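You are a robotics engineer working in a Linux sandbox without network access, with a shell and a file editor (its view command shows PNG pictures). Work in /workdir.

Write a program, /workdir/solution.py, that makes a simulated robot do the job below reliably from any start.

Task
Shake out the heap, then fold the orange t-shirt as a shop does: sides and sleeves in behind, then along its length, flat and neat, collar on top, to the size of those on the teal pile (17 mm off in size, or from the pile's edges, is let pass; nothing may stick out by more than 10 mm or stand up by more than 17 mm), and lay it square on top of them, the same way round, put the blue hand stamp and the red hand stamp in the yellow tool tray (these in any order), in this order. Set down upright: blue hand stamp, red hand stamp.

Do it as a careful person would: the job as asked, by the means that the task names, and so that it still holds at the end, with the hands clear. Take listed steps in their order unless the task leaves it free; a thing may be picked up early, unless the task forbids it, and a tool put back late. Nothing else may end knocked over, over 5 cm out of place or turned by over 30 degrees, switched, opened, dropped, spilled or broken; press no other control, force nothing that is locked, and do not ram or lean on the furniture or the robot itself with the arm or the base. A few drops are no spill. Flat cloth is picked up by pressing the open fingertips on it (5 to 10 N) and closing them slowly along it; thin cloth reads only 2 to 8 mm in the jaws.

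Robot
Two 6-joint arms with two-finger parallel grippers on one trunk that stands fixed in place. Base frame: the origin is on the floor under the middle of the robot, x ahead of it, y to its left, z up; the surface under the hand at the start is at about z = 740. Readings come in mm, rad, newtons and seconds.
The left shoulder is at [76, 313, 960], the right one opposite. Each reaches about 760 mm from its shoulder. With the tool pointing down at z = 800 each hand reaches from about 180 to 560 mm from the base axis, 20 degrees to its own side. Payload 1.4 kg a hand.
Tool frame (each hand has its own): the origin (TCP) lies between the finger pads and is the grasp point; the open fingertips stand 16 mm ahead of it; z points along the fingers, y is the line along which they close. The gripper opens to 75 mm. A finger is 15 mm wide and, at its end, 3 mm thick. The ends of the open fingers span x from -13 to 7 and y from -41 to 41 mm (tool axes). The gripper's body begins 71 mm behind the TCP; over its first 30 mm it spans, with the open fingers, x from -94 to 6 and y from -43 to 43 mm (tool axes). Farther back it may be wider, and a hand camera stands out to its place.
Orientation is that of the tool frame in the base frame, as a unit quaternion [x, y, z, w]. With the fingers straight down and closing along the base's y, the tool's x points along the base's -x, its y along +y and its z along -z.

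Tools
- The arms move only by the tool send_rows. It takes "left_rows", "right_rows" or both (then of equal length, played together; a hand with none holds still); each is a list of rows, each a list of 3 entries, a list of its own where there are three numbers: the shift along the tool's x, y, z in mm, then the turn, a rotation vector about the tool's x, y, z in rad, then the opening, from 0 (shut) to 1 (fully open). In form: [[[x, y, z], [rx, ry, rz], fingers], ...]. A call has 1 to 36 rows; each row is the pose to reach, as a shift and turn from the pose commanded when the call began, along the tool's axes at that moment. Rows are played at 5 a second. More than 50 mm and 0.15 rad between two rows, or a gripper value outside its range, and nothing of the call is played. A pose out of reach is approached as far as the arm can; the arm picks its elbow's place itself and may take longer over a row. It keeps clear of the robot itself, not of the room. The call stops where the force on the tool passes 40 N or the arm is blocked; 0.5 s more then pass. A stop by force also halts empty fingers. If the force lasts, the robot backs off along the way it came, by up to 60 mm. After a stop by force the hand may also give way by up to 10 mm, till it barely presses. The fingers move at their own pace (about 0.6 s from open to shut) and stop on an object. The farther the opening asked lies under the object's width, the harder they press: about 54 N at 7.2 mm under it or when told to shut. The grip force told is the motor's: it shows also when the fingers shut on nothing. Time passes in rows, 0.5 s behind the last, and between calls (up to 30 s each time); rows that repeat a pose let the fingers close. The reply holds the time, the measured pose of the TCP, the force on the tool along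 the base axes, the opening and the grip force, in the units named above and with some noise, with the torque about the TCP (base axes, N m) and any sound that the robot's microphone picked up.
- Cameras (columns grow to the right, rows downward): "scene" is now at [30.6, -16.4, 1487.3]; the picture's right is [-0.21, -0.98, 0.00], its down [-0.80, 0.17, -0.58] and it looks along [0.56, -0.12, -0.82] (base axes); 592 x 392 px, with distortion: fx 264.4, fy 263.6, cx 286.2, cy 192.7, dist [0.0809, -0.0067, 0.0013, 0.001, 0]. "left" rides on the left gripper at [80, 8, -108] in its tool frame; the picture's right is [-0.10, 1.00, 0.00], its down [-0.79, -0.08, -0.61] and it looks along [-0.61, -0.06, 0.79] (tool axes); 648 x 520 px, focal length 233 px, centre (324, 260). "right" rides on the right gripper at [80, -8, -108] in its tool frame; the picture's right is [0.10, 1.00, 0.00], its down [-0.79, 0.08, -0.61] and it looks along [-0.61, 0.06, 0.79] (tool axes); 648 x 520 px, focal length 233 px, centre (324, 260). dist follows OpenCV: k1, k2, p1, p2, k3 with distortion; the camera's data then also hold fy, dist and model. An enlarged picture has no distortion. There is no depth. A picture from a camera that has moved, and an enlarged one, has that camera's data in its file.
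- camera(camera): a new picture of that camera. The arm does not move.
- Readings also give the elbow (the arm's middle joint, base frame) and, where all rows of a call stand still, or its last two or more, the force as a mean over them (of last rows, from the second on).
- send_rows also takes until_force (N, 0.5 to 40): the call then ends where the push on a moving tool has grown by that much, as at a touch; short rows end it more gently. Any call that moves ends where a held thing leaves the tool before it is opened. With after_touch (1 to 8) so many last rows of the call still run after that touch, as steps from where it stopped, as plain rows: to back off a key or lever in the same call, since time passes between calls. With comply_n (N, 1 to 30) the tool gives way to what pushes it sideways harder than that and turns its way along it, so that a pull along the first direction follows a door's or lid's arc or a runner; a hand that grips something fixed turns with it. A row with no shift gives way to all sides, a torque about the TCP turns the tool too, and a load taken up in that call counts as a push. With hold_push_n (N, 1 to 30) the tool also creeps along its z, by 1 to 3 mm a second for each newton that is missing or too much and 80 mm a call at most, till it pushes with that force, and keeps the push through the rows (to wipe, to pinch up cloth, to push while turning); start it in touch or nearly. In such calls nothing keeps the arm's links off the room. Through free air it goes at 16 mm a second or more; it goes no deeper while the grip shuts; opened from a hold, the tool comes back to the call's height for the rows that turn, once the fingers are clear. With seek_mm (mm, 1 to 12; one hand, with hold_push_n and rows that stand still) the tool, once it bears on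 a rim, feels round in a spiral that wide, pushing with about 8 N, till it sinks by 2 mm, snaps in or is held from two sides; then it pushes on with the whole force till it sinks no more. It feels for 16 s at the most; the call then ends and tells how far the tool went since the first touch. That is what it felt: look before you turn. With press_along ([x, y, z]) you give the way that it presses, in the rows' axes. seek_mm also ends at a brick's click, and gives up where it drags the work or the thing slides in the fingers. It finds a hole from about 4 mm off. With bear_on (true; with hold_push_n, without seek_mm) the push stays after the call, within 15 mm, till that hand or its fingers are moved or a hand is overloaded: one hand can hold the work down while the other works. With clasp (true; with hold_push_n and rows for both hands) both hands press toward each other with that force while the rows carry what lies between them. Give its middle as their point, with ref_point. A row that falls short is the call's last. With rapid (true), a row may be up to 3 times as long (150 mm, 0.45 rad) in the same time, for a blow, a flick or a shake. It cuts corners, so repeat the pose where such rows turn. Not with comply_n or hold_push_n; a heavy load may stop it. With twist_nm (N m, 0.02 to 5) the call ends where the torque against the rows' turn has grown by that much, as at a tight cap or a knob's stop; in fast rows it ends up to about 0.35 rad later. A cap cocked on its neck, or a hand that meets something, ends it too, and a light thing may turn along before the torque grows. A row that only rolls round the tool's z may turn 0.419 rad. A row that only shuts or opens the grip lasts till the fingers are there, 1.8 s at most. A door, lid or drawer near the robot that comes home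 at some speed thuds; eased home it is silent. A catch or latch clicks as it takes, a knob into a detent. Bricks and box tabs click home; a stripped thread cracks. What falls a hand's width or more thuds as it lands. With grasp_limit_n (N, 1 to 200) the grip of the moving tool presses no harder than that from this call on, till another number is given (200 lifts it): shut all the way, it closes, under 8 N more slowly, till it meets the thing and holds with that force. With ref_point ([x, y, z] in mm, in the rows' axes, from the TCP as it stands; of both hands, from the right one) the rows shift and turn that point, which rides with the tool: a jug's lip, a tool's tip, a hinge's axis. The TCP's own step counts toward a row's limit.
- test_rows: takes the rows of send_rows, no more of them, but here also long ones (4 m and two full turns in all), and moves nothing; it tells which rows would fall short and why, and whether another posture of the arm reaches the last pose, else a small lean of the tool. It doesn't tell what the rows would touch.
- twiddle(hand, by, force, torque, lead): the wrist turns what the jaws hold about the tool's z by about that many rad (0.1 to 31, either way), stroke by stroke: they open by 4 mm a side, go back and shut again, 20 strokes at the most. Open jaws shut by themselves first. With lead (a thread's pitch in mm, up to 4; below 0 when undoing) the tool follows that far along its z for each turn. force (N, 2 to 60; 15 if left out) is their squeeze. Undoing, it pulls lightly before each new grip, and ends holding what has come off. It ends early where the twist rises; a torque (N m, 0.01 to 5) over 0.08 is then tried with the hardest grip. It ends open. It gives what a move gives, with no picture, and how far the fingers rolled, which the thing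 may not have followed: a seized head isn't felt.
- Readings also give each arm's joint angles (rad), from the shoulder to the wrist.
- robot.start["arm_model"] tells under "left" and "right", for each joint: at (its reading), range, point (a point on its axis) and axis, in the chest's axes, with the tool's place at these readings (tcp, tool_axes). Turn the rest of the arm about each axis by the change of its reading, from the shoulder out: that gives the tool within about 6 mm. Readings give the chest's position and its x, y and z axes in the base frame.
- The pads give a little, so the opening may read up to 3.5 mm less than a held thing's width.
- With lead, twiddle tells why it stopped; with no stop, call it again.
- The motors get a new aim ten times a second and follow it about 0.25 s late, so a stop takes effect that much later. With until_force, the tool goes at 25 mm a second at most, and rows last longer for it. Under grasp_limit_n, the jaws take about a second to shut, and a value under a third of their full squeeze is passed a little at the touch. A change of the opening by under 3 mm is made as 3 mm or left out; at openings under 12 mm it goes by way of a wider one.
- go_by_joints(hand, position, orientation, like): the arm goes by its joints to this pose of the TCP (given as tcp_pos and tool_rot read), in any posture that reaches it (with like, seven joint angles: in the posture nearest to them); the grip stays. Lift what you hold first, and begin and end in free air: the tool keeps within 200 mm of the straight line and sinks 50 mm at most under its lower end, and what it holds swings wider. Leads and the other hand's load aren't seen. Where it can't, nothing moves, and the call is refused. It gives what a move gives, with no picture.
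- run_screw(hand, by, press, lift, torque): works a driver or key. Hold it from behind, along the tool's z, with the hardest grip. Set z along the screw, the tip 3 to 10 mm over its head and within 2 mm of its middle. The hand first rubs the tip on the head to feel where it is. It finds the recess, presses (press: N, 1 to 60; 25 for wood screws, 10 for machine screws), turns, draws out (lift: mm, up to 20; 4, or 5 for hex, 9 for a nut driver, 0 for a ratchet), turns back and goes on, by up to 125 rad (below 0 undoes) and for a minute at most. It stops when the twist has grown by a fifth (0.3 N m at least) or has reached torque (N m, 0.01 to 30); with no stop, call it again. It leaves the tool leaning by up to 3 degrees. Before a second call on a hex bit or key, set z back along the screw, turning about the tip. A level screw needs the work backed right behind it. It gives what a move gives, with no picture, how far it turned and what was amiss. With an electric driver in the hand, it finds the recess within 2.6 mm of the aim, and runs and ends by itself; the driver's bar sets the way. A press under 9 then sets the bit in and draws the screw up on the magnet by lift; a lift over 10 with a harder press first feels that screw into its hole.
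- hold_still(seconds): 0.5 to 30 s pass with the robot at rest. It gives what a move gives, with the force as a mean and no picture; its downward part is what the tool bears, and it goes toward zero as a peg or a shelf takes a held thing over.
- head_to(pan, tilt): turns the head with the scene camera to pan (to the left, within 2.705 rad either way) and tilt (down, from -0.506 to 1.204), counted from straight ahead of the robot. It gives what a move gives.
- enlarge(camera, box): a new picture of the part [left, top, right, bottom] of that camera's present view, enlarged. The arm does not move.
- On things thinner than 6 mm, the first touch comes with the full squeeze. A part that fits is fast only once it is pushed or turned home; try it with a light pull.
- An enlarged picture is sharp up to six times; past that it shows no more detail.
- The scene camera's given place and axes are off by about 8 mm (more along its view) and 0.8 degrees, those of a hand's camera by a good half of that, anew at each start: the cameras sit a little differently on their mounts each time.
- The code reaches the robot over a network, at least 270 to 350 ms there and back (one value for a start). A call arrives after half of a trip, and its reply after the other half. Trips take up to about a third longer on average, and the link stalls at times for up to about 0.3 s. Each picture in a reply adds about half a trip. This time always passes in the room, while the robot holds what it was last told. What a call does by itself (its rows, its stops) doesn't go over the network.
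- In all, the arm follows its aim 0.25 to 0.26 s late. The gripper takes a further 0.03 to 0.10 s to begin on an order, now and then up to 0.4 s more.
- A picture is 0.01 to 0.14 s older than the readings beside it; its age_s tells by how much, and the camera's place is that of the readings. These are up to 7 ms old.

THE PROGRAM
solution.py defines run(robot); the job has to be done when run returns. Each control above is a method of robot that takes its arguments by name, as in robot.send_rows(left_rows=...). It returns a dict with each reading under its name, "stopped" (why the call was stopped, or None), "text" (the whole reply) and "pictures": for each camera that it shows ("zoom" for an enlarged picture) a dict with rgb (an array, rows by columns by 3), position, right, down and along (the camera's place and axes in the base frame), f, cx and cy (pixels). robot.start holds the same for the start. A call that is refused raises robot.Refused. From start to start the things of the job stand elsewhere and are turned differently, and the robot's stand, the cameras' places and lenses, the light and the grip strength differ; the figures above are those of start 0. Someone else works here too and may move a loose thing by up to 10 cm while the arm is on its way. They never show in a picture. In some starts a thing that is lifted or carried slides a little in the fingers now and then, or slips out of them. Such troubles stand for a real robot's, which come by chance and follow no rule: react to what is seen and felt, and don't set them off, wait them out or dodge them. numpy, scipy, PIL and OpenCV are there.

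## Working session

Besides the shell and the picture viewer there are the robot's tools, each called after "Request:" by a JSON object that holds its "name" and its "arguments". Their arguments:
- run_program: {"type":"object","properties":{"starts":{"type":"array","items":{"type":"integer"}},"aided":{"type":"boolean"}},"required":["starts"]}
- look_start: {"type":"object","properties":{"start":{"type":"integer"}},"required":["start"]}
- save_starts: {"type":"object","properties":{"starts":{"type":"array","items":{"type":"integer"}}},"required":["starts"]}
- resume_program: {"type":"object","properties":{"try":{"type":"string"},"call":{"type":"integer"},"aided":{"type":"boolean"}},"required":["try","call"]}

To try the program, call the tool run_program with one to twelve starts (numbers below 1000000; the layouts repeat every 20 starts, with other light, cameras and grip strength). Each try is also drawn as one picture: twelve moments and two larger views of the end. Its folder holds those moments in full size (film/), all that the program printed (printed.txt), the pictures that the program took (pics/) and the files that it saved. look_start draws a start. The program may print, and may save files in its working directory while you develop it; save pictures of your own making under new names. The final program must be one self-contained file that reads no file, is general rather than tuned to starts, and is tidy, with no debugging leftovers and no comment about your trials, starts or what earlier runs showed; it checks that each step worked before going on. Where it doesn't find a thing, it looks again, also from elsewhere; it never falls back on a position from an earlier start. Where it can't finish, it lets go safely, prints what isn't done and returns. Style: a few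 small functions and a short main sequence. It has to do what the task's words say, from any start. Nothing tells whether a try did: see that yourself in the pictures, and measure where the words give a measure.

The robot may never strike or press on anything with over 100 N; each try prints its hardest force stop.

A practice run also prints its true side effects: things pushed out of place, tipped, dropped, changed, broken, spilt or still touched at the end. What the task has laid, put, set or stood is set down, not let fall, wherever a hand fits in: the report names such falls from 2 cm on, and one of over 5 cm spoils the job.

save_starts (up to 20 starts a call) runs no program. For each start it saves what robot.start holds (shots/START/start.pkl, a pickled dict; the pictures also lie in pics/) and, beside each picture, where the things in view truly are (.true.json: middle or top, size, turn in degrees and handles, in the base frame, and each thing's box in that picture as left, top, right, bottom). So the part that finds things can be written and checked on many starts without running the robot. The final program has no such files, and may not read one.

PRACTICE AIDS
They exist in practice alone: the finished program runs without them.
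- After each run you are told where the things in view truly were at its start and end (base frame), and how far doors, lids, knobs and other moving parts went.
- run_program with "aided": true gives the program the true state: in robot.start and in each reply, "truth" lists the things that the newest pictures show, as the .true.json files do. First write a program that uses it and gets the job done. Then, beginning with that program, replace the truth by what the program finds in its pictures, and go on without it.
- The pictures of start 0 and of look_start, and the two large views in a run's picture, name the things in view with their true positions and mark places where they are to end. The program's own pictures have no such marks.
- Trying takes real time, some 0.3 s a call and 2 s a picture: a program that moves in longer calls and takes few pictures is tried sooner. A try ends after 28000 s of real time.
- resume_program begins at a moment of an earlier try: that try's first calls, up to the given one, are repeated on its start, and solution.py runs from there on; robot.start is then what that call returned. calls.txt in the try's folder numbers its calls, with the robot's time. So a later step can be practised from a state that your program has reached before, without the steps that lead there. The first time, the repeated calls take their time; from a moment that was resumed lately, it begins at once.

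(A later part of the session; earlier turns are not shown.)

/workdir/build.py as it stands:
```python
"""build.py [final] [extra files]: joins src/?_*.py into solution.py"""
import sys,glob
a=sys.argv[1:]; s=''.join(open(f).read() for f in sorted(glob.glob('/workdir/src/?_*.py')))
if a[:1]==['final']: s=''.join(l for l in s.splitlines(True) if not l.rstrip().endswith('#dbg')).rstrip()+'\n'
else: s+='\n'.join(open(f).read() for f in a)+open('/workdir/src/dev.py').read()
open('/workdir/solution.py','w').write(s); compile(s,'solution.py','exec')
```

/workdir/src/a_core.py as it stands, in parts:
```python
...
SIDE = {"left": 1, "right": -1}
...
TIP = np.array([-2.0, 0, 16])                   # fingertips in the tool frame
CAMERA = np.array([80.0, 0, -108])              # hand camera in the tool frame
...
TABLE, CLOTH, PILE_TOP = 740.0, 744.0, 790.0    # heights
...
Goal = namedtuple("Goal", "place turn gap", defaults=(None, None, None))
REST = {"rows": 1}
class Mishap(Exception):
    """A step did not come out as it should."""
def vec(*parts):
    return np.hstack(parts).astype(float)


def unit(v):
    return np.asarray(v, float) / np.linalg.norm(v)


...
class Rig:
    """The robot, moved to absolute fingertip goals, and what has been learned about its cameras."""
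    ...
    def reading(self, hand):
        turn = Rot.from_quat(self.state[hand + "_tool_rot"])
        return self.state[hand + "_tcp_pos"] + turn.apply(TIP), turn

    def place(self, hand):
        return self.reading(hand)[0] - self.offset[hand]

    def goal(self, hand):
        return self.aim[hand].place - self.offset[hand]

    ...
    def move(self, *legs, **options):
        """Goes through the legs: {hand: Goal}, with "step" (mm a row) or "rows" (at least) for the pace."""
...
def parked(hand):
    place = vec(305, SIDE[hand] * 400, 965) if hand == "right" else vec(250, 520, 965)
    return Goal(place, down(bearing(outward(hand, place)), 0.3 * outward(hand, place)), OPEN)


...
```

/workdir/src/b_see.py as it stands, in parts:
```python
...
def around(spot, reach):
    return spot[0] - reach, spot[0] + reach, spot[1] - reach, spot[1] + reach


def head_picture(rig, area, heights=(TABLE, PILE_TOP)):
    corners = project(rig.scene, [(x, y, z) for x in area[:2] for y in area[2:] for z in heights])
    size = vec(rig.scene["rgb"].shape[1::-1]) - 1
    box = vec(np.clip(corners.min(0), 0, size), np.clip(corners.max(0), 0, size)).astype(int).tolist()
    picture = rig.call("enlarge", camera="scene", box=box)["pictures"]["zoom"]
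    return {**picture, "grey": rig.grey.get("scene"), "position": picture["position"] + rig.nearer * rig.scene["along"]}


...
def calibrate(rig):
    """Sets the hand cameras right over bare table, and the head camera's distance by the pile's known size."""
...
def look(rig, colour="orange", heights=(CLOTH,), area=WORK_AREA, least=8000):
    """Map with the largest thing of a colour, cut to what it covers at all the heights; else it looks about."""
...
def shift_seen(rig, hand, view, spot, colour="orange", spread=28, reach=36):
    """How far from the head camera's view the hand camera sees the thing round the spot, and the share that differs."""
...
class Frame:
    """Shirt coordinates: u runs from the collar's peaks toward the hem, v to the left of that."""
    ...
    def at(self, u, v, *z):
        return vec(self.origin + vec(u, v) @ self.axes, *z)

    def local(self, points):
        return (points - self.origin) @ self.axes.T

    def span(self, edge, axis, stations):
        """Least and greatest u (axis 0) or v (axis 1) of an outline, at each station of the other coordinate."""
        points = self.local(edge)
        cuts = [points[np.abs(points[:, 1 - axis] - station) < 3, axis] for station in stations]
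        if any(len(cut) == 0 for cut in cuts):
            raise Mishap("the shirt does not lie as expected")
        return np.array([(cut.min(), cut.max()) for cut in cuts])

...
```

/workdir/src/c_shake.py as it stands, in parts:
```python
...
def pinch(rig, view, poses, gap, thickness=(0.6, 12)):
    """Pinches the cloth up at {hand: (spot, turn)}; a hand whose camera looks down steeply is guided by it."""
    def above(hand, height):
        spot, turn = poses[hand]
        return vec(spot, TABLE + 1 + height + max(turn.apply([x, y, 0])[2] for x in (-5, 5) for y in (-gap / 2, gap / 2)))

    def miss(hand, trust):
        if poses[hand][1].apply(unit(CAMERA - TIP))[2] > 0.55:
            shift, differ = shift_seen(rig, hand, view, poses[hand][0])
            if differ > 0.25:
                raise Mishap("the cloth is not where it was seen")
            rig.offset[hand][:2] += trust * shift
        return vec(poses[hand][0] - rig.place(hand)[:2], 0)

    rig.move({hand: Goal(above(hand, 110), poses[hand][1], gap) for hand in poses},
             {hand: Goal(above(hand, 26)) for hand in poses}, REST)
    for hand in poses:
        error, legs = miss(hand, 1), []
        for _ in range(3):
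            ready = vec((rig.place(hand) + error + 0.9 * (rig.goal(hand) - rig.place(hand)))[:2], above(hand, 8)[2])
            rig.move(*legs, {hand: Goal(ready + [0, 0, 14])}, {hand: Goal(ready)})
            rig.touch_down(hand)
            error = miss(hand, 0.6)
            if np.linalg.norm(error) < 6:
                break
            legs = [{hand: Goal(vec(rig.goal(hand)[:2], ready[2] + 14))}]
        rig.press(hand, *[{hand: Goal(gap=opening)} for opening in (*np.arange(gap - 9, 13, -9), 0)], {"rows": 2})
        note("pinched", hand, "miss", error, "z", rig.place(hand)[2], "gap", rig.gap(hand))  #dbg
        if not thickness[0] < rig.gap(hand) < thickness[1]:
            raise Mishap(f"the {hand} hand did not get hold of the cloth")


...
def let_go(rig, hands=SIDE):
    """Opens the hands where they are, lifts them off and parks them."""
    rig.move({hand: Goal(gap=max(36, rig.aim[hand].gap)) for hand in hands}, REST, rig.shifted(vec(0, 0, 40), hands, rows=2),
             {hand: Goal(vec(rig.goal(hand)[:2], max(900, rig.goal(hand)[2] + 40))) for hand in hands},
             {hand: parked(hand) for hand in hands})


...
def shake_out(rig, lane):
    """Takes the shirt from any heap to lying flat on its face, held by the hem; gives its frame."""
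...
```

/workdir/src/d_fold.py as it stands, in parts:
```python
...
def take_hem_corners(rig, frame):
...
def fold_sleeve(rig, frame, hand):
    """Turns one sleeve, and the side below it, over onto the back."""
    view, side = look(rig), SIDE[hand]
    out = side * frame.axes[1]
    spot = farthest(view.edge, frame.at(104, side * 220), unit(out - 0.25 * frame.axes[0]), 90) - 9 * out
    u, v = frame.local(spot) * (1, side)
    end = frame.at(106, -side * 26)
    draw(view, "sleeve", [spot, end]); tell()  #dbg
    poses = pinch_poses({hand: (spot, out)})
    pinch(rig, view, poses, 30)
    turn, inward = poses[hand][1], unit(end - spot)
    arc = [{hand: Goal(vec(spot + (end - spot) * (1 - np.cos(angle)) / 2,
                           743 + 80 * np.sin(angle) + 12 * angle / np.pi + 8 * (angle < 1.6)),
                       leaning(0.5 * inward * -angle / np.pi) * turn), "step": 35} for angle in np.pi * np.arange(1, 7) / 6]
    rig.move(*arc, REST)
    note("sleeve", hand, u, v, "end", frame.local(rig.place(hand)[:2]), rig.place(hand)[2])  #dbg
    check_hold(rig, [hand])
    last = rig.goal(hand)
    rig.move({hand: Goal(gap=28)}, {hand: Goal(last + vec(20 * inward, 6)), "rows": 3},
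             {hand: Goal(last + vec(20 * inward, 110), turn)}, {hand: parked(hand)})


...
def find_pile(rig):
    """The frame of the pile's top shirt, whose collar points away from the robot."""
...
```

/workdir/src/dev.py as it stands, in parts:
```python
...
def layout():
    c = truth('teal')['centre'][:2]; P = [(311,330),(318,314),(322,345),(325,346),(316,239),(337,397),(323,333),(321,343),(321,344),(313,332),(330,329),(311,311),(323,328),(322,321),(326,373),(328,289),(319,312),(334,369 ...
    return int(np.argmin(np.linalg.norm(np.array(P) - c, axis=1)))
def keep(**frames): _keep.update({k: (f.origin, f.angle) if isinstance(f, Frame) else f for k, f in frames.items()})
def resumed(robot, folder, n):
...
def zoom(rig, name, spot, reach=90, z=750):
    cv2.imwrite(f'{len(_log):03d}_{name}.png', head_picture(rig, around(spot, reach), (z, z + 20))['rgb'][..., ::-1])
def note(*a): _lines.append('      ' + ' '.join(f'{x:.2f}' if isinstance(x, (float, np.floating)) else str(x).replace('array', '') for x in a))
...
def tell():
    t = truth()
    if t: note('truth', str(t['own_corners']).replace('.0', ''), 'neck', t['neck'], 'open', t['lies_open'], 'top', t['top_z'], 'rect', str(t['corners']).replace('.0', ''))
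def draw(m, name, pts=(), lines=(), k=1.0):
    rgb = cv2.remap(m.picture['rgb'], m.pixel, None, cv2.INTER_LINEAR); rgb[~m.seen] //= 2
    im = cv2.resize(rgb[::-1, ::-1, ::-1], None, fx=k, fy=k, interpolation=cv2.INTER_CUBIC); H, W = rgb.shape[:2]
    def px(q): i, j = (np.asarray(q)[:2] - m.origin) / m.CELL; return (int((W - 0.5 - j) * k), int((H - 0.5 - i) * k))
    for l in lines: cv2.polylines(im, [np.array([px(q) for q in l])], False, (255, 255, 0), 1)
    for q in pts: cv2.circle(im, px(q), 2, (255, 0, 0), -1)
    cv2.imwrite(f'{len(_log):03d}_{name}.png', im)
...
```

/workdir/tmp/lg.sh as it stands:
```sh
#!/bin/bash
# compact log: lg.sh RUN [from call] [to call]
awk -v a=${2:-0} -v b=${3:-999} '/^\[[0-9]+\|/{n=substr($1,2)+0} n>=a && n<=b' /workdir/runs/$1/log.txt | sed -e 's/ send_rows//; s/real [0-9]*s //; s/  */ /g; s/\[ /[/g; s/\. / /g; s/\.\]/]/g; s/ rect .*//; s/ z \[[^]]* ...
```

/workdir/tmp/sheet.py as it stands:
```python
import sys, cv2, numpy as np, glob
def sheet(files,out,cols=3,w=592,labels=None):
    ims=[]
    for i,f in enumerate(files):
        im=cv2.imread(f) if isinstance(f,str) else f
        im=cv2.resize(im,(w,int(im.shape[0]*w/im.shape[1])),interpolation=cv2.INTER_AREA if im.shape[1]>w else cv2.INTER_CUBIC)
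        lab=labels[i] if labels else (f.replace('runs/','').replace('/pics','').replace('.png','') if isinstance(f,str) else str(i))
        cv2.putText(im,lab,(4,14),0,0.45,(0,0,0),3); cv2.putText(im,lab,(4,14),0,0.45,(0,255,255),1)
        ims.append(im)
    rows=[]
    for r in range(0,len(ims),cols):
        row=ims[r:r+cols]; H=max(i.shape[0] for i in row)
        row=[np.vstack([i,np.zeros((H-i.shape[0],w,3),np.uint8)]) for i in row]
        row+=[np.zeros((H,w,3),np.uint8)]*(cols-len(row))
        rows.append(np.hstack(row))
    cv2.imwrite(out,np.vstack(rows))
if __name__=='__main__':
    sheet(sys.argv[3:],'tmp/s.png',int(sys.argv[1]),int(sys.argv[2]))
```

Request:
{"name": "run_program", "arguments": {"starts": [0,1,2,4,9,12,13,18], "aided": true}}

```text
start 0: the program ran to its end; ended at 346 s after 142 calls; force stops 0; side effects: none; picture: runs/040_start0/film.png
truly, at the start (base frame, mm): orange t-shirt middle [316.0, -252.0, 772.0], its own corners (two of the hem, then the upper outer ends) [[320.0, -331.0, 741.0], [311.0, -259.0, 741.0], [414.0, -203.0, 741.0], [239.0, -307.0, 741.0]], the middle of its top edge [338.0, -168.0, 745.0], 20% lying open; blue hand stamp middle [534.0, 236.0, 771.0], turned -99.0 degrees; tray top [601.0, 341.0, 753.0], turned -99.0 degrees; red hand stamp middle [623.0, 223.0, 771.0], turned -99.0 degrees; folded teal t-shirt middle [311.0, 330.0, 780.0], turned -91.0 degrees; folded teal t-shirt middle [305.0, 336.0, 759.0], turned -93.0 degrees; shirt pile ware board middle [308.0, 333.0, 744.0], turned -92.0 degrees
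truly, at the end (base frame, mm): orange t-shirt middle [284.0, 327.0, 803.0], its own corners (two of the hem, then the upper outer ends) [[376.0, 373.0, 799.0], [373.0, 277.0, 802.0], [276.0, 349.0, 802.0], [241.0, 329.0, 800.0]], the middle of its top edge [382.0, 349.0, 807.0], 30% lying open; blue hand stamp middle [534.0, 236.0, 771.0], turned -99.0 degrees; tray top [601.0, 341.0, 753.0], turned -99.0 degrees; red hand stamp middle [623.0, 223.0, 771.0], turned -99.0 degrees; folded teal t-shirt middle [311.0, 330.0, 780.0], turned -91.0 degrees; folded teal t-shirt middle [305.0, 336.0, 759.0], turned -93.0 degrees; shirt pile ware board middle [308.0, 333.0, 744.0], turned -92.0 degrees

start 1: the program ran to its end; ended at 172 s after 82 calls; force stops 0; side effects: te shirt is still touched; picture: runs/040_start1/film.png
truly, at the start (base frame, mm): orange t-shirt middle [316.0, -252.0, 772.0], its own corners (two of the hem, then the upper outer ends) [[320.0, -331.0, 741.0], [311.0, -259.0, 741.0], [414.0, -203.0, 741.0], [239.0, -307.0, 741.0]], the middle of its top edge [338.0, -168.0, 745.0], 20% lying open; blue hand stamp middle [525.0, 250.0, 771.0], turned -90.0 degrees; tray top [575.0, 363.0, 753.0], turned -90.0 degrees; red hand stamp middle [615.0, 250.0, 771.0], turned -90.0 degrees; folded teal t-shirt middle [318.0, 314.0, 780.0], turned -88.0 degrees; folded teal t-shirt middle [311.0, 320.0, 759.0], turned -91.0 degrees; shirt pile ware board middle [315.0, 317.0, 744.0], turned -89.0 degrees; yellow tool tray middle [575.0, 363.0, 764.0], turned -90.0 degrees; class ware board middle [575.0, 330.0, 744.0], turned -90.0 degrees
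truly, at the end (base frame, mm): orange t-shirt middle [438.0, -37.0, 744.0], its own corners (two of the hem, then the upper outer ends) [[629.0, 133.0, 743.0], [674.0, -163.0, 742.0], [324.0, -223.0, 742.0], [297.0, 187.0, 740.0]], the middle of its top edge [240.0, -61.0, 742.0], 95% lying open; blue hand stamp middle [525.0, 250.0, 771.0], turned -90.0 degrees; red hand stamp middle [615.0, 250.0, 771.0], turned -90.0 degrees; folded teal t-shirt middle [318.0, 314.0, 780.0], turned -88.0 degrees; shirt pile ware board middle [315.0, 317.0, 744.0], turned -89.0 degrees; folded teal t-shirt middle [311.0, 320.0, 759.0], turned -91.0 degrees; class ware board middle [575.0, 330.0, 744.0], turned -90.0 degrees; yellow tool tray middle [575.0, 363.0, 764.0], turned -90.0 degrees

start 2: the program ran to its end; ended at 228 s after 98 calls; force stops 0; side effects: te shirt is still touched; picture: runs/040_start2/film.png
truly, at the start (base frame, mm): orange t-shirt middle [316.0, -252.0, 772.0], its own corners (two of the hem, then the upper outer ends) [[320.0, -331.0, 741.0], [311.0, -259.0, 741.0], [414.0, -203.0, 741.0], [239.0, -307.0, 741.0]], the middle of its top edge [338.0, -168.0, 745.0], 20% lying open; blue hand stamp middle [523.0, 226.0, 771.0], turned -94.0 degrees; tray top [580.0, 336.0, 753.0], turned -94.0 degrees; red hand stamp middle [613.0, 220.0, 771.0], turned -94.0 degrees; folded teal t-shirt middle [322.0, 345.0, 780.0], turned -95.0 degrees; folded teal t-shirt middle [317.0, 351.0, 759.0], turned -97.0 degrees; shirt pile ware board middle [320.0, 348.0, 744.0], turned -96.0 degrees; yellow tool tray middle [580.0, 336.0, 764.0], turned -94.0 degrees
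truly, at the end (base frame, mm): orange t-shirt middle [474.0, -53.0, 750.0], its own corners (two of the hem, then the upper outer ends) [[663.0, -2.0, 756.0], [672.0, -24.0, 758.0], [364.0, -43.0, 767.0], [369.0, -102.0, 751.0]], the middle of its top edge [279.0, -72.0, 742.0], 46% lying open; blue hand stamp middle [523.0, 226.0, 771.0], turned -94.0 degrees; tray top [580.0, 336.0, 753.0], turned -94.0 degrees; red hand stamp middle [613.0, 220.0, 771.0], turned -94.0 degrees; class ware board middle [578.0, 303.0, 744.0], turned -94.0 degrees; yellow tool tray middle [580.0, 336.0, 764.0], turned -94.0 degrees

start 4: the program ran to its end; ended at 28 s after 14 calls; force stops 0; side effects: te shirt is still touched; picture: runs/040_start4/film.png
truly, at the start (base frame, mm): orange t-shirt middle [316.0, -252.0, 772.0], its own corners (two of the hem, then the upper outer ends) [[320.0, -331.0, 741.0], [311.0, -259.0, 741.0], [414.0, -203.0, 741.0], [239.0, -307.0, 741.0]], the middle of its top edge [338.0, -168.0, 745.0], 20% lying open; blue hand stamp middle [533.0, 258.0, 771.0], turned -105.0 degrees; tray top [610.0, 355.0, 753.0], turned -105.0 degrees; red hand stamp middle [620.0, 235.0, 771.0], turned -105.0 degrees; folded teal t-shirt middle [316.0, 239.0, 780.0], turned -86.0 degrees; folded teal t-shirt middle [310.0, 244.0, 759.0], turned -89.0 degrees; shirt pile ware board middle [313.0, 242.0, 744.0], turned -87.0 degrees
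truly, at the end (base frame, mm): orange t-shirt middle [319.0, -252.0, 771.0], its own corners (two of the hem, then the upper outer ends) [[320.0, -331.0, 741.0], [314.0, -258.0, 741.0], [433.0, -203.0, 741.0], [239.0, -307.0, 741.0]], the middle of its top edge [338.0, -168.0, 745.0], 21% lying open; blue hand stamp middle [533.0, 258.0, 771.0], turned -105.0 degrees; tray top [610.0, 355.0, 753.0], turned -105.0 degrees; red hand stamp middle [620.0, 235.0, 771.0], turned -105.0 degrees

start 9: the program ran to its end; ended at 21 s after 14 calls; force stops 0; side effects: te shirt is still touched; picture: runs/040_start9/film.png
truly, at the start (base frame, mm): orange t-shirt middle [334.0, -258.0, 772.0], its own corners (two of the hem, then the upper outer ends) [[330.0, -179.0, 741.0], [338.0, -251.0, 741.0], [236.0, -307.0, 741.0], [411.0, -203.0, 741.0]], the middle of its top edge [312.0, -342.0, 745.0], 21% lying open; blue hand stamp middle [523.0, 226.0, 771.0], turned -86.0 degrees; tray top [564.0, 343.0, 753.0], turned -86.0 degrees; red hand stamp middle [612.0, 233.0, 771.0], turned -86.0 degrees; folded teal t-shirt middle [313.0, 332.0, 780.0], turned -86.0 degrees; folded teal t-shirt middle [307.0, 337.0, 759.0], turned -89.0 degrees; shirt pile ware board middle [310.0, 335.0, 744.0], turned -87.0 degrees; class ware board middle [566.0, 310.0, 744.0], turned -86.0 degrees; yellow tool tray middle [564.0, 343.0, 764.0], turned -86.0 degrees
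truly, at the end (base frame, mm): orange t-shirt middle [334.0, -258.0, 772.0], its own corners (two of the hem, then the upper outer ends) [[330.0, -179.0, 741.0], [338.0, -251.0, 741.0], [236.0, -307.0, 741.0], [411.0, -203.0, 741.0]], the middle of its top edge [312.0, -342.0, 745.0], 21% lying open; blue hand stamp middle [523.0, 226.0, 771.0], turned -86.0 degrees; tray top [564.0, 343.0, 753.0], turned -86.0 degrees; red hand stamp middle [612.0, 233.0, 771.0], turned -86.0 degrees

start 12: the program ran to its end; ended at 35 s after 20 calls; force stops 0; side effects: te shirt is still touched; picture: runs/040_start12/film.png
truly, at the start (base frame, mm): orange t-shirt middle [334.0, -258.0, 772.0], its own corners (two of the hem, then the upper outer ends) [[330.0, -179.0, 741.0], [339.0, -251.0, 741.0], [236.0, -307.0, 741.0], [411.0, -203.0, 741.0]], the middle of its top edge [312.0, -342.0, 745.0], 21% lying open; blue hand stamp middle [522.0, 244.0, 771.0], turned -96.0 degrees; tray top [583.0, 351.0, 753.0], turned -96.0 degrees; red hand stamp middle [611.0, 234.0, 771.0], turned -96.0 degrees; folded teal t-shirt middle [323.0, 328.0, 780.0], turned -91.0 degrees; folded teal t-shirt middle [318.0, 334.0, 759.0], turned -94.0 degrees; shirt pile ware board middle [321.0, 331.0, 744.0], turned -93.0 degrees; yellow tool tray middle [583.0, 351.0, 764.0], turned -96.0 degrees; class ware board middle [580.0, 318.0, 744.0], turned -96.0 degrees
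truly, at the end (base frame, mm): orange t-shirt middle [331.0, -257.0, 776.0], its own corners (two of the hem, then the upper outer ends) [[330.0, -179.0, 741.0], [333.0, -253.0, 741.0], [239.0, -295.0, 820.0], [424.0, -192.0, 741.0]], the middle of its top edge [312.0, -344.0, 745.0], 21% lying open; blue hand stamp middle [522.0, 244.0, 771.0], turned -96.0 degrees; tray top [583.0, 351.0, 753.0], turned -96.0 degrees; red hand stamp middle [611.0, 234.0, 771.0], turned -96.0 degrees

start 13: the program ran to its end; ended at 24 s after 14 calls; force stops 0; side effects: te shirt is still touched; picture: runs/040_start13/film.png
truly, at the start (base frame, mm): orange t-shirt middle [316.0, -252.0, 772.0], its own corners (two of the hem, then the upper outer ends) [[320.0, -331.0, 741.0], [311.0, -259.0, 741.0], [414.0, -203.0, 741.0], [239.0, -307.0, 741.0]], the middle of its top edge [338.0, -168.0, 745.0], 20% lying open; blue hand stamp middle [525.0, 250.0, 771.0], turned -90.0 degrees; tray top [575.0, 363.0, 753.0], turned -90.0 degrees; red hand stamp middle [615.0, 250.0, 771.0], turned -90.0 degrees; folded teal t-shirt middle [322.0, 321.0, 780.0], turned -80.0 degrees; folded teal t-shirt middle [315.0, 325.0, 759.0], turned -83.0 degrees; shirt pile ware board middle [319.0, 323.0, 744.0], turned -82.0 degrees; yellow tool tray middle [575.0, 363.0, 764.0], turned -90.0 degrees
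truly, at the end (base frame, mm): orange t-shirt middle [321.0, -251.0, 770.0], its own corners (two of the hem, then the upper outer ends) [[320.0, -331.0, 741.0], [316.0, -258.0, 741.0], [432.0, -200.0, 740.0], [239.0, -307.0, 741.0]], the middle of its top edge [339.0, -167.0, 745.0], 22% lying open; blue hand stamp middle [525.0, 250.0, 771.0], turned -90.0 degrees; tray top [575.0, 363.0, 753.0], turned -90.0 degrees; red hand stamp middle [615.0, 250.0, 771.0], turned -90.0 degrees

start 18: the program ran to its end; ended at 24 s after 14 calls; force stops 0; side effects: te shirt is still touched; picture: runs/040_start18/film.png
truly, at the start (base frame, mm): orange t-shirt middle [334.0, -258.0, 772.0], its own corners (two of the hem, then the upper outer ends) [[330.0, -179.0, 741.0], [338.0, -251.0, 741.0], [236.0, -307.0, 741.0], [411.0, -203.0, 741.0]], the middle of its top edge [312.0, -342.0, 745.0], 21% lying open; blue hand stamp middle [531.0, 231.0, 771.0], turned -87.0 degrees; tray top [576.0, 347.0, 753.0], turned -87.0 degrees; red hand stamp middle [621.0, 235.0, 771.0], turned -87.0 degrees; folded teal t-shirt middle [324.0, 314.0, 780.0], turned -87.0 degrees; folded teal t-shirt middle [318.0, 319.0, 759.0], turned -89.0 degrees; shirt pile ware board middle [321.0, 317.0, 744.0], turned -88.0 degrees; yellow tool tray middle [576.0, 347.0, 764.0], turned -87.0 degrees; class ware board middle [577.0, 314.0, 744.0], turned -87.0 degrees
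truly, at the end (base frame, mm): orange t-shirt middle [338.0, -257.0, 770.0], its own corners (two of the hem, then the upper outer ends) [[331.0, -179.0, 741.0], [339.0, -251.0, 741.0], [236.0, -308.0, 741.0], [427.0, -206.0, 741.0]], the middle of its top edge [312.0, -342.0, 745.0], 22% lying open; blue hand stamp middle [531.0, 231.0, 771.0], turned -87.0 degrees; tray top [576.0, 347.0, 753.0], turned -87.0 degrees; red hand stamp middle [621.0, 235.0, 771.0], turned -87.0 degrees
```

```bash
cd /workdir; cat > tmp/sum.sh <<'EOF'
#!/bin/bash
# sum.sh RUNPREFIX PATTERN
for d in $(ls -d /workdir/runs/$1_start* | sort -V); do echo "== $(basename $d) $(grep -o 't=[0-9.]*' $d/log.txt | tail -1) $(grep -E 'Mishap|Error|PRINT' $d/log.txt | grep -v 'raise ' | tr '\n' ';' | cut -c1-300)"; grep -E "^ *($2)" $d/log.txt | sed -e 's/  */ /g; s/\[ /[/g; s/\. / /g; s/\.\]/]/g; s/, /,/g' | tr '\n' '|' | cut -c1-${3:-700}; echo; done
EOF
chmod +x tmp/sum.sh; tmp/sum.sh 040 'VARIANT|lettering|hem score|flat|land|final'
```

```text
== 040_start0 t=345.0 
 VARIANT a 0| hem score 0.000 None None| lettering 0.231| lettering 0.384| hem score 1.010 [507.5 52.5] [510.5 -238.5]| lettering 0.000| flat [235.1 -20.2] 0.04 width 315.41 length 410.52 sleeves 245.35 -246.62 area 148041.00| land: fold [-2.5 -6.8] middle [10.7 5.6] [(([60.6,-60.4]),809),(([55.7,58.9]),820)]| land: fold [7.2 -1.5] middle [5.4 3.3] [(([63.3,-71.5]),809),(([62 ,50.3]),818)]| land: fold [1.2 -9.8] middle [3.2 1.8] [(([53.3,-78.2]),808),(([61.4,44.4]),820)]| final [[30 36 33 28 27 27 27 21 23 29 42]|

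== 040_start1 t=171.8 <run_path>.Mishap: the left hand did not get hold of the cloth;
 VARIANT b 1| hem score 0.000 None None| lettering 0.211| lettering 0.370| hem score 1.010 [507.5 76.5] [509 -225]| lettering 0.000| flat [230.2 -65.5] 0.11 width 318.12 length 418.71 sleeves 245.69 -201.12 area 145824.75| flat [230.8 -69.1] 0.11 width 319.71 length 417.25 sleeves 246.11 -203.52 area 146274.75| flat [231.8 -65.5] 0.11 width 320.12 length 415.51 sleeves 248.25 -202.75 area 144922.50|

== 040_start2 t=228.3 <run_path>.Mishap: the right hand did not get hold of the cloth;
 VARIANT c 2| hem score 0.000 None None| lettering 0.224| lettering 0.402| hem score 1.010 [498.5 46.5] [491 -256.5]| lettering 0.000| flat [235.2 -66.4] 0.11 width 319.05 length 412.47 sleeves 222.88 -238.77 area 146045.25|

== 040_start4 t=27.7 <run_path>.Mishap: the left hand did not get hold of the cloth;
 VARIANT a 4| hem score 0.000 None None|

== 040_start9 t=21.1 <run_path>.Mishap: the left hand did not get hold of the cloth;
 VARIANT b 9| hem score 0.000 None None|

== 040_start12 t=35.0 <run_path>.Mishap: a move was cut short (stopped in row 5 (left hand): the held thing left the tool; the commanded pose is now the measured one);
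 VARIANT a 12| hem score 0.000 None None|

== 040_start13 t=23.6 <run_path>.Mishap: the left hand did not get hold of the cloth;
 VARIANT b 13| hem score 0.000 None None|

== 040_start18 t=23.4 <run_path>.Mishap: the left hand did not get hold of the cloth;
 VARIANT c 18| hem score 0.000 None None|
```

```bash
cd /workdir && for s in 4 9 12 13 18; do echo "== $s"; tmp/lg.sh 040_start$s 11 30 300 | sed 's/|Traceback.*//'; done; python3 tmp/sheet.py 6 220 $(for s in 4 9 12 13 18 0; do ls runs/040_start$s/0[12]*_regl.png | head -2; done)
```

```text
== 4

[11|4] t=17.1  | l goal [426 -227 771] err [5.6 -0.3 11.8] F [-0.8 1.1 0.9] gap 36.0 | r goal [225 -338 769] err [-0.6 -1.9 3.9] F [0 -0.8 1.5] gap 36.0
[12|5] t=18.3  | l goal [421 -227 753] err [6.1 0.1 11.4] F [0.6 -1.5 0.9] gap 36.0
[13|6] push t=20.9  | l goal [421 -227 753] err [8.2 -4.3 6.6] F [-1.1 2.4 2.6] gap 36.0
[14|7] push t=27.7  | l goal [421 -227 734] err [9.9 -8.9 23 ] F [-1.6 2.3 4.1] gap 0.0 | pinched left miss [-3.1 4 0 ] z 757.12 gap 0.00 
== 9

[11|4] t=15.2  | l goal [441 -198 771] err [4.2 -0.5 11.3] F [0.2 -0.5 -0.5] gap 36.0 | r goal [247 -309 768] err [0.9 -2.3 1.8] F [-0.3 -0.7 1 ] gap 36.0
[12|5] t=16.5  | l goal [437 -197 753] err [5.2 0.4 11.7] F [0.6 0.4 0.9] gap 36.0
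[13|6] push t=19.1  | l goal [437 -197 753] err [4.7 0.6 6.1] F [-1.2 2.1 4.1] gap 36.0
[14|7] push t=21.1  | l goal [437 -197 735] err [5.5 -1.2 23.9] F [-3.2 4.7 3.8] gap 0.0 | pinched left miss [-0.9 -1 0 ] z 758.63 gap 0.00 
== 12

[11|4] t=17.4  | l goal [435 -183 770] err [0.4 0.9 9.1] F [-0.3 0.4 1.1] gap 36.1 | r goal [248 -302 768] err [3.1 -2.8 1.7] F [-0.3 -0.2 0.5] gap 36.1
[12|5] t=18.6  | l goal [435 -184 752] err [0.5 1.9 7.9] F [-1.6 2.6 1.6] gap 36.1
[13|6] push t=21.4  | l goal [435 -184 752] err [4.6 -3.3 -5.2] F [-0.7 0.5 1.7] gap 36.1
[14|7] push t=24.3  | l goal [435 -184 724] err [4.9 -6.2 22.3] F [-1.9 1.7 3.4] gap 1.1 | pinched left miss [-4.2 4.1 0 ] z 746.14 gap 1.10 | register right [-18 -10.5] differ 0.015 offset [0 0 0] hand off spot [20.6 8 ]
[16|8] t=26.2  | r goal [246 -299 750] err [4.4 -0.3 1.3] F [0 0.3 0.7] gap 36.1
[17|9] push t=28.9  | r goal [246 -299 750] err [3.1 0.6 -8.3] F [0.2 -0.3 3.5] gap 35.9 | register right [1.5 1.5] differ 0.054 offset [-18 -10.5 0 ] hand off spot [-0.8 1.3]
[19|10] push t=32.7  | r goal [245 -300 740] err [3.6 2.9 1.2] F [0.6 -0.3 4.9] gap 2.2 | pinched right miss [0.2 -1.9 0 ] z 741.32 gap 2.20
[20|11] t=35.0 ['stopped in row 5 (left hand): the held thing left the tool; the commanded pose is now the measured one'] | l goal [400 90 1170] err [36.8 -244.3 -362.1] F [-0.4 0.3 -0.7] gap 0.0 | r goal [400 -250 1170] err [-143.6 -28.9 -342.6] F [0.9 -0.8 -0.3] gap 2.2 
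== 13

[11|4] t=16.8  | l goal [427 -206 771] err [2.7 1.3 11.7] F [0.6 0.6 0 ] gap 36.0 | r goal [226 -314 769] err [-0.1 -2.4 3.9] F [-0.1 0.7 1.3] gap 36.0
[12|5] t=18.1  | l goal [425 -207 753] err [3.9 0.8 9.5] F [-1.2 0.9 0.7] gap 36.0
[13|6] push t=20.7  | l goal [425 -207 753] err [6.2 -3.3 5.9] F [-0.9 1.4 2.4] gap 36.0
[14|7] push t=23.6  | l goal [425 -207 734] err [6.6 -7 23.1] F [-0.8 1.4 3.1] gap 0.0 | pinched left miss [-3.7 4.5 0 ] z 757.25 gap 0.00 
== 18

[11|4] t=17.3  | l goal [408 -201 770] err [2.5 0.2 10.3] F [-0.2 -0.9 0.3] gap 36.0 | r goal [216 -312 769] err [2.3 -2.7 4.3] F [-1.3 -0.4 1.4] gap 36.0
[12|5] t=18.5  | l goal [406 -201 752] err [3.2 1.1 11.4] F [-0.7 1.1 1.9] gap 36.0
[13|6] push t=21.3  | l goal [406 -201 752] err [6.7 -3.4 5.4] F [-0.7 1.3 2.7] gap 36.0
[14|7] push t=23.4  | l goal [406 -201 735] err [6.9 -6.5 21.2] F [-0.4 0.1 3.2] gap 0.0 | pinched left miss [-4.4 3.6 0 ] z 755.76 gap 0.00 ls: cannot access 'runs/040_start4/0[12]*_regl.png': No such file or directory
ls: cannot access 'runs/040_start9/0[12]*_regl.png': No such file or directory
ls: cannot access 'runs/040_start12/0[12]*_regl.png': No such file or directory
ls: cannot access 'runs/040_start13/0[12]*_regl.png': No such file or directory
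ls: cannot access 'runs/040_start18/0[12]*_regl.png': No such file or directory
ls: cannot access 'runs/040_start0/0[12]*_regl.png': No such file or directory
Traceback (most recent call last):
  File "/workdir/tmp/sheet.py", line 18, in <module>
    sheet(sys.argv[3:],'tmp/s.png',int(sys.argv[1]),int(sys.argv[2]))
    ~~~~~^^^^^^^^^^^^^^^^^^^^^^^^^^^^^^^^^^^^^^^^^^^^^^^^^^^^^^^^^^^^
  File "/workdir/tmp/sheet.py", line 16, in sheet
    cv2.imwrite(out,np.vstack(rows))
                    ~~~~~~~~~^^^^^^
ValueError: need at least one array to concatenate
```

View /workdir/tmp/s.png

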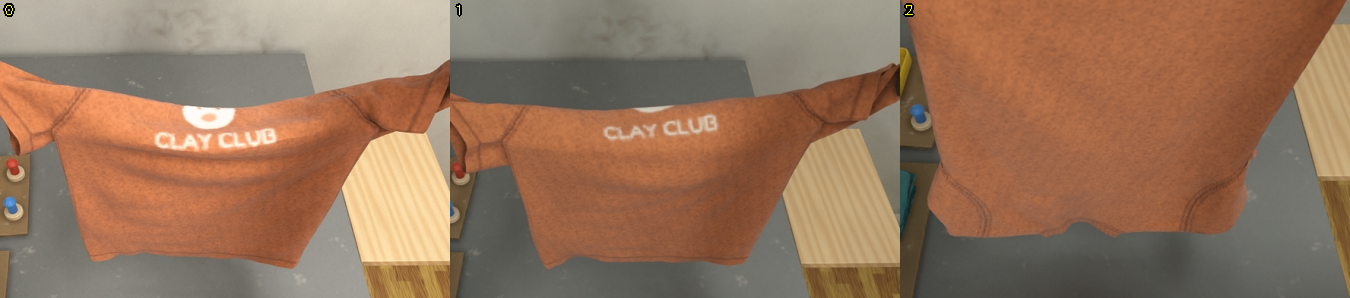

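```bash
cd /workdir && for s in 0 1 2; do echo "== $s"; grep -E "^ *(pinched|register|flap|sleeve|fold end)" runs/040_start$s/log.txt | sed -e 's/  */ /g; s/\[ /[/g; s/\. / /g; s/\.\]/]/g; s/, /,/g; s/hand off spot.*//; s/register/reg/; s/differ/d/' | tr '\n' '|' | cut -c1-2300; echo; done; r=runs/040_start0; python3 tmp/sheet.py 4 350 $r/*_turn.png $r/*_hem.png $r/*_flat.png $r/*_corners.png $r/*_hemzoom.png $r/*_strip.png $r/*_packzoom.png $r/*_finalzoom.png $(ls runs/040_start1/*_flat.png | tail -1) runs/040_start2/*_hemzoom.png runs/040_start2/*_strip.png
```

```text
== 0
 pinched left miss [0.4 0.2 0 ] z 743.98 gap 1.60| reg right [-9 -18] d 0.017 offset [0 0 0] | reg right [0 0] d 0.023 offset [-9 -18 0] | pinched right miss [-0.7 -4.7 0 ] z 749.83 gap 1.70| pinched left miss [2.5 0.8 0 ] z 739.81 gap 1.60| reg right [1.5 13.5] d 0.022 offset [-9 -18 0] | reg right [0 -3] d 0.047 offset [-7.5 -4.5 0 ] | pinched right miss [1.2 3.7 0 ] z 745.59 gap 3.80| reg left [-3 -16.5] d 0.025 offset [0 0 0] | reg left [3 0] d 0.034 offset [-3 -16.5 0 ] | pinched left miss [0.2 1 0 ] z 743.14 gap 2.80| reg right [10.5 -3 ] d 0.030 offset [-7.5 -6.3 0 ] | reg right [0 -1.5] d 0.040 offset [3 -9.3 0 ] | pinched right miss [-0.3 -2.5 0 ] z 742.42 gap 2.80| reg left [-3 4.5] d 0.014 offset [-1.2 -16.5 0 ] | reg left [-1.5 0 ] d 0.021 offset [-4.2 -12 0 ] | pinched left miss [-1.8 1.4 0 ] z 742.84 gap 0.80| sleeve left 112.64 235.34 end [109.3 -27.9] 759.69| reg right [-10.5 -6 ] d 0.012 offset [3 -10.2 0 ] | reg right [-3 -1.5] d 0.026 offset [-7.5 -16.2 0 ] | pinched right miss [-2.3 -2.5 0 ] z 741.61 gap 2.80| sleeve right 102.21 236.96 end [109.5 26.1] 756.97| pinched left miss [3.2 -0.2 0 ] z 740.83 gap 3.20| pinched right miss [0.6 0.1 0 ] z 746.91 gap 3.60| flap left [396.2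 22.2] 760.07| flap right [428.5 -23.4] 757.10| pinched left miss [-2.3 0.4 0 ] z 741.46 gap 2.20| pinched right miss [0.5 0.3 0 ] z 748.01 gap 3.00| fold end [(([98.7,69.9]),775),(([99.8,-68.4]),774)]| pinched left miss [-0.9 -1.3 0 ] z 741.86 gap 5.00| pinched right miss [-1.9 -0.8 0 ] z 749.83 gap 7.10|

== 1
 pinched left miss [0.2 3.5 0 ] z 747.19 gap 2.10| reg right [-10.5 -6 ] d 0.036 offset [0 0 0] | reg right [-3 1.5] d 0.041 offset [-10.5 -6 0 ] | pinched right miss [0.8 -3.5 0 ] z 741.94 gap 1.80| pinched left miss [-3.3 1.9 0 ] z 745.04 gap 2.10| reg right [4.5 30 ] d 0.035 offset [-12.3 -5.1 0 ] | reg right [4.5 0 ] d 0.054 offset [-7.8 24.9 0 ] | pinched right miss [2.6 2.8 0 ] z 746.90 gap 3.50| reg left [-3 1.5] d 0.014 offset [0 0 0] | reg left [1.5 -4.5] d 0.026 offset [-3 1.5 0 ] | pinched left miss [-2.7 -2.4 0 ] z 743.16 gap 3.10| reg right [9 -18] d 0.028 offset [-5.1 24.9 0 ] | reg right [-1.5 0 ] d 0.047 offset [3.9 6.9 0 ] | pinched right miss [0.1 -2 0 ] z 741.12 gap 3.10| reg left [-4.5 4.5] d 0.013 offset [-2.1 -1.2 0 ] | reg left [-1.5 0 ] d 0.024 offset [-6.6 3.3 0 ] | pinched left miss [-1.6 -0.3 0 ] z 741.11 gap 0.00|

== 2
 pinched left miss [-3.6 4.6 0 ] z 745.85 gap 2.30| reg right [-4.5 -10.5] d 0.021 offset [0 0 0] | reg right [0 0] d 0.022 offset [-4.5 -10.5 0 ] | pinched right miss [-0.5 -4.1 0 ] z 745.84 gap 1.90| pinched left miss [-1.8 -0 0 ] z 742.00 gap 2.30| reg right [-3 18] d 0.046 offset [-4.5 -10.5 0 ] | reg right [-4.5 -1.5] d 0.033 offset [-7.5 7.5 0 ] | pinched right miss [-1.8 3.2 0 ] z 748.00 gap 3.80| reg left [-1.5 0 ] d 0.016 offset [0 0 0] | reg left [3 0] d 0.022 offset [-1.5 0 0 ] | pinched left miss [-0 0.3 0 ] z 742.72 gap 2.70| reg right [19.5 -6 ] d 0.030 offset [-10.2 6.6 0 ] | reg right [3 -1.5] d 0.030 offset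 [9.3 0.6 0 ] | pinched right miss [4.3 -3.3 0 ] z 741.41 gap 3.00| flap left [415.7 9.2] 760.18| flap right [409.6 -11.9] 759.90| reg left [-6 -1.5] d 0.018 offset [0.3 0 0 ] | reg left [0 -1.5] d 0.035 offset [-5.7 -1.5 0 ] | pinched left miss [-0.5 -1.2 0 ] z 741.92 gap 3.00| sleeve left 159.22 199.71 end [106.3 -25.2] 761.77| reg right [-7.5 -7.5] d 0.016 offset [11.1 -0.3 0 ] | reg right [-1.5 -3 ] d 0.022 offset [3.6 -7.8 0 ] | pinched right miss [-1.7 -3.7 0 ] z 741.13 gap 3.40| sleeve right 165.36 210.80 end [107 24.4] 758.79| pinched left miss [-3.7 2.4 0 ] z 744.19 gap 3.80| pinched right miss [-3.9 -1.6 0 ] z 746.87 gap 0.00|
```

View /workdir/tmp/s.png

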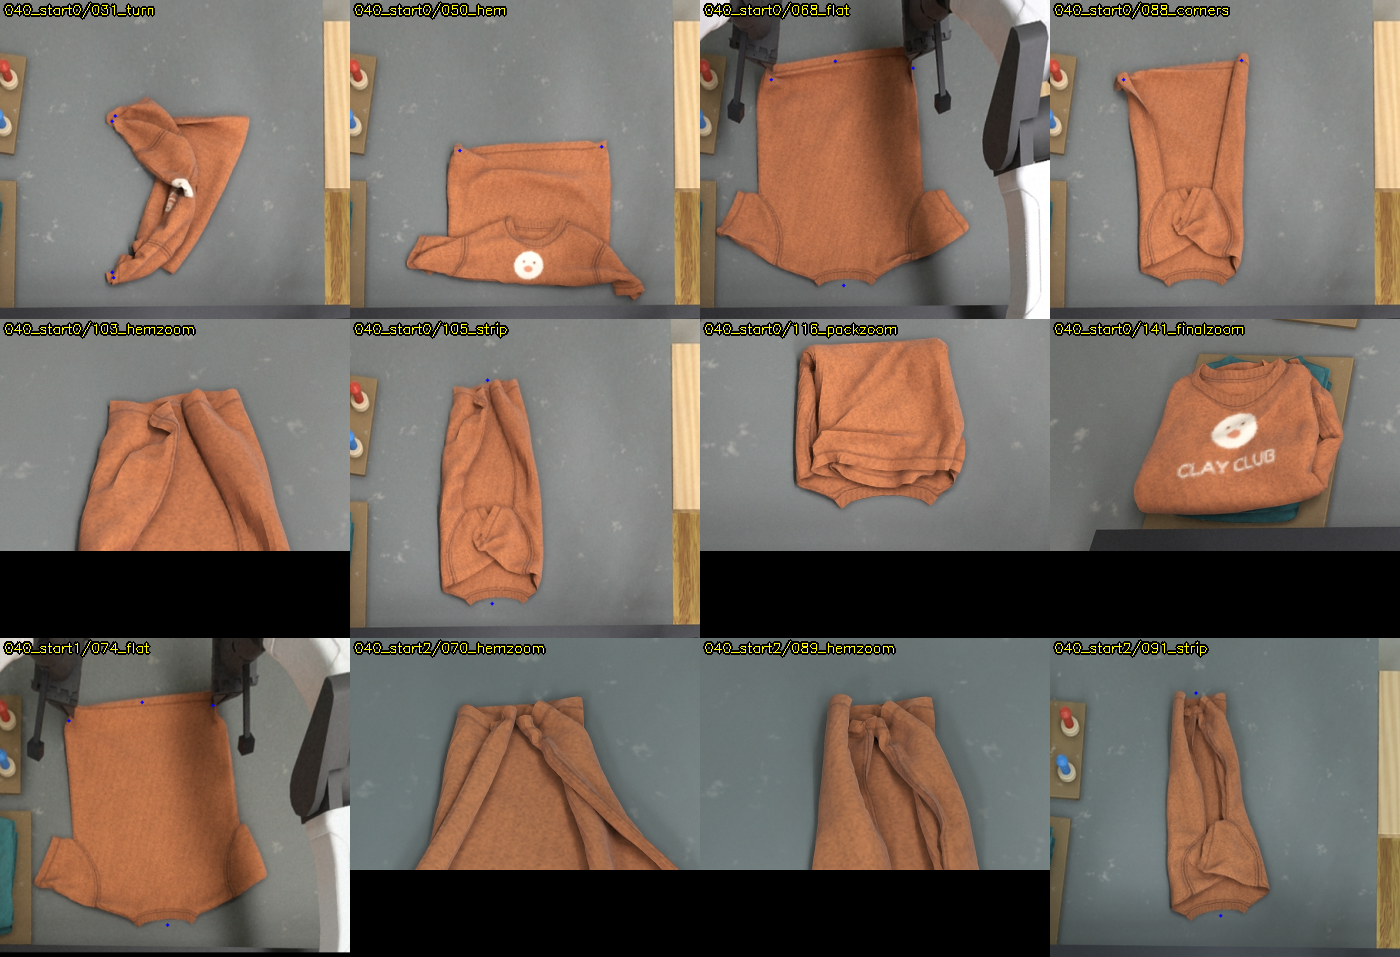

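```bash
cd /workdir && cat > tmp/ed.py <<'EOF'
def sub(f,a,b):
    f='/workdir/src/'+f; s=open(f).read(); assert a in s,(f,a[:60]); open(f,'w').write(s.replace(a,b))
def between(f,a,b,new):
    f='/workdir/src/'+f; s=open(f).read(); i=s.index(a); j=s.index(b,i) if b else len(s); open(f,'w').write(s[:i]+new+s[j:])
EOF
python3 - <<'EOF'
import sys; sys.path.insert(0,'tmp'); from ed import *
sub('c_shake.py','''        if poses[hand][1].apply(unit(CAMERA - TIP))[2] > 0.55:
            shift, differ = shift_seen(rig, hand, view, poses[hand][0])
            if differ > 0.25:
                raise Mishap("the cloth is not where it was seen")
            rig.offset[hand][:2] += trust * shift
''','''        if poses[hand][1].apply(unit(CAMERA - TIP))[2] > 0.4:
            shift, differ = shift_seen(rig, hand, view, poses[hand][0])
            if differ > 0.25:
                raise Mishap("the cloth is not where it was seen")
            rig.offset[hand][:2] += trust * shift
        else: head_picture(rig, around(poses[hand][0], 90)); note("far pose", hand, rig.offset[hand])  #dbg
''')
sub('c_shake.py','''        for _ in range(3):
            ready =''','''        for trust in (1, 0.6, 0.6):
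            ready =''')
sub('c_shake.py','''            error = miss(hand, 0.6)
''','''            rig.offset[hand][2] = np.clip(rig.reading(hand)[0][2] - above(hand, 0)[2], -14, 14)
            error = miss(hand, trust)
''')
sub('c_shake.py','''    rig.move({hand: Goal(above(hand, 110)''','''    for hand in poses:
        rig.offset[hand][2] = 0
    rig.move({hand: Goal(above(hand, 110)''')
sub('d_fold.py','unit(out - 0.25 * frame.axes[0]), 90) - 9 * out','unit(out - 0.25 * frame.axes[0]), 90) - 12 * out')
sub('d_fold.py','pinch(rig, view, poses, 30)','pinch(rig, view, poses, 36)')
sub('d_fold.py','end = frame.at(106, -side * 26)','end = frame.at(106, -side * 24)')
sub('dev.py','def keep(**frames)','''def ticket(batch):
    import os
    for i in range(99):
        try: os.mkdir(f'/tmp/ticket_{batch}_{i}'); note('TICKET', i, os.getcwd()); return i
        except FileExistsError: pass
def keep(**frames)''')
EOF
cat > exp/e4.py <<'EOF'
PATHS = {   # (u back, v, height)
    'p1': ((3, 110, 50), (8, 60, 100), (8, 30, 122), (4, 22, 80), (2, 20, 40), (2, 18, 12)),
    'p2': ((6, 110, 50), (20, 60, 100), (28, 30, 122), (28, 22, 80), (28, 20, 40), (28, 18, 12)),
    'p3': ((3, 110, 50), (10, 50, 110), (14, 0, 140), (8, 0, 90), (2, 10, 45), (2, 22, 12)),
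    'p4': ((3, 130, 45), (5, 90, 80), (6, 55, 98), (4, 36, 70), (2, 30, 36), (2, 30, 12)),
    'p5': ((3, 125, 55), (10, 85, 110), (14, 45, 150), (8, 34, 100), (2, 32, 50), (2, 32, 12)),
}
def peel(rig, frame, hand, path):
    side = SIDE[hand]; u = frame.local(rig.goal(hand)[:2])[0] if path[-1] == 'h' else 424
    pts = PATHS[path[:2]]
    rig.move(*[{hand: Goal(frame.at(u - back, side * v, TABLE + h)), 'step': 30} for back, v, h in pts], REST)
    note("flap", hand, frame.local(rig.place(hand)[:2]), rig.place(hand)[2])
    zoom(rig, 'z_held', frame.at(370, 0), 150)
    back, v, h = pts[-1]
    rig.move({hand: Goal(gap=30)}, {hand: Goal(frame.at(u - back + 4, side * (v - 12), 775)), "rows": 2},
             {hand: Goal(frame.at(u - 30, side * 20, 880))}, {hand: parked(hand)})
def experiment(robot):
    V = ['p1h', 'p3h', 'p2h', 'p1s', 'p3s', 'p4h', 'p5h', 'p5s', 'p4s', 'p1h']
    variant = V[ticket(41) % len(V)]
    rig = Rig(robot)
    calibrate(rig)
    pile = find_pile(rig)
    note('VARIANT', variant, layout())
    y = np.clip(pile.at(115, 0)[1] - 370, -130, -55)
    lane = Frame(vec(230, y), np.arctan2(-15 - y, 420) if y > -100 else 0.15); keep(lane=lane, pile=pile)
    frame = shake_out(rig, lane); keep(frame=frame)
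    if variant[-1] == 'h':
        for hand in SIDE: peel(rig, frame, hand, variant)
        zoom(rig, 'z_hem', frame.at(370, 0), 150)
    else:
        let_go(rig)
    for hand in SIDE:
        fold_sleeve(rig, frame, hand)
    if variant[-1] == 's':
        take_hem_corners(rig, frame)
        for hand in SIDE: peel(rig, frame, hand, variant)
    zoom(rig, 'z_end', frame.at(370, 0), 150)
    view = look(rig, heights=(CLOTH + 7,)); draw(view, 'strip'); tell(); note('strip', frame.span(view.edge, 1, np.arange(40, 401, 40)).T.round(0))
EOF
python3 build.py exp/e4.py
```

```text
(no output)
```

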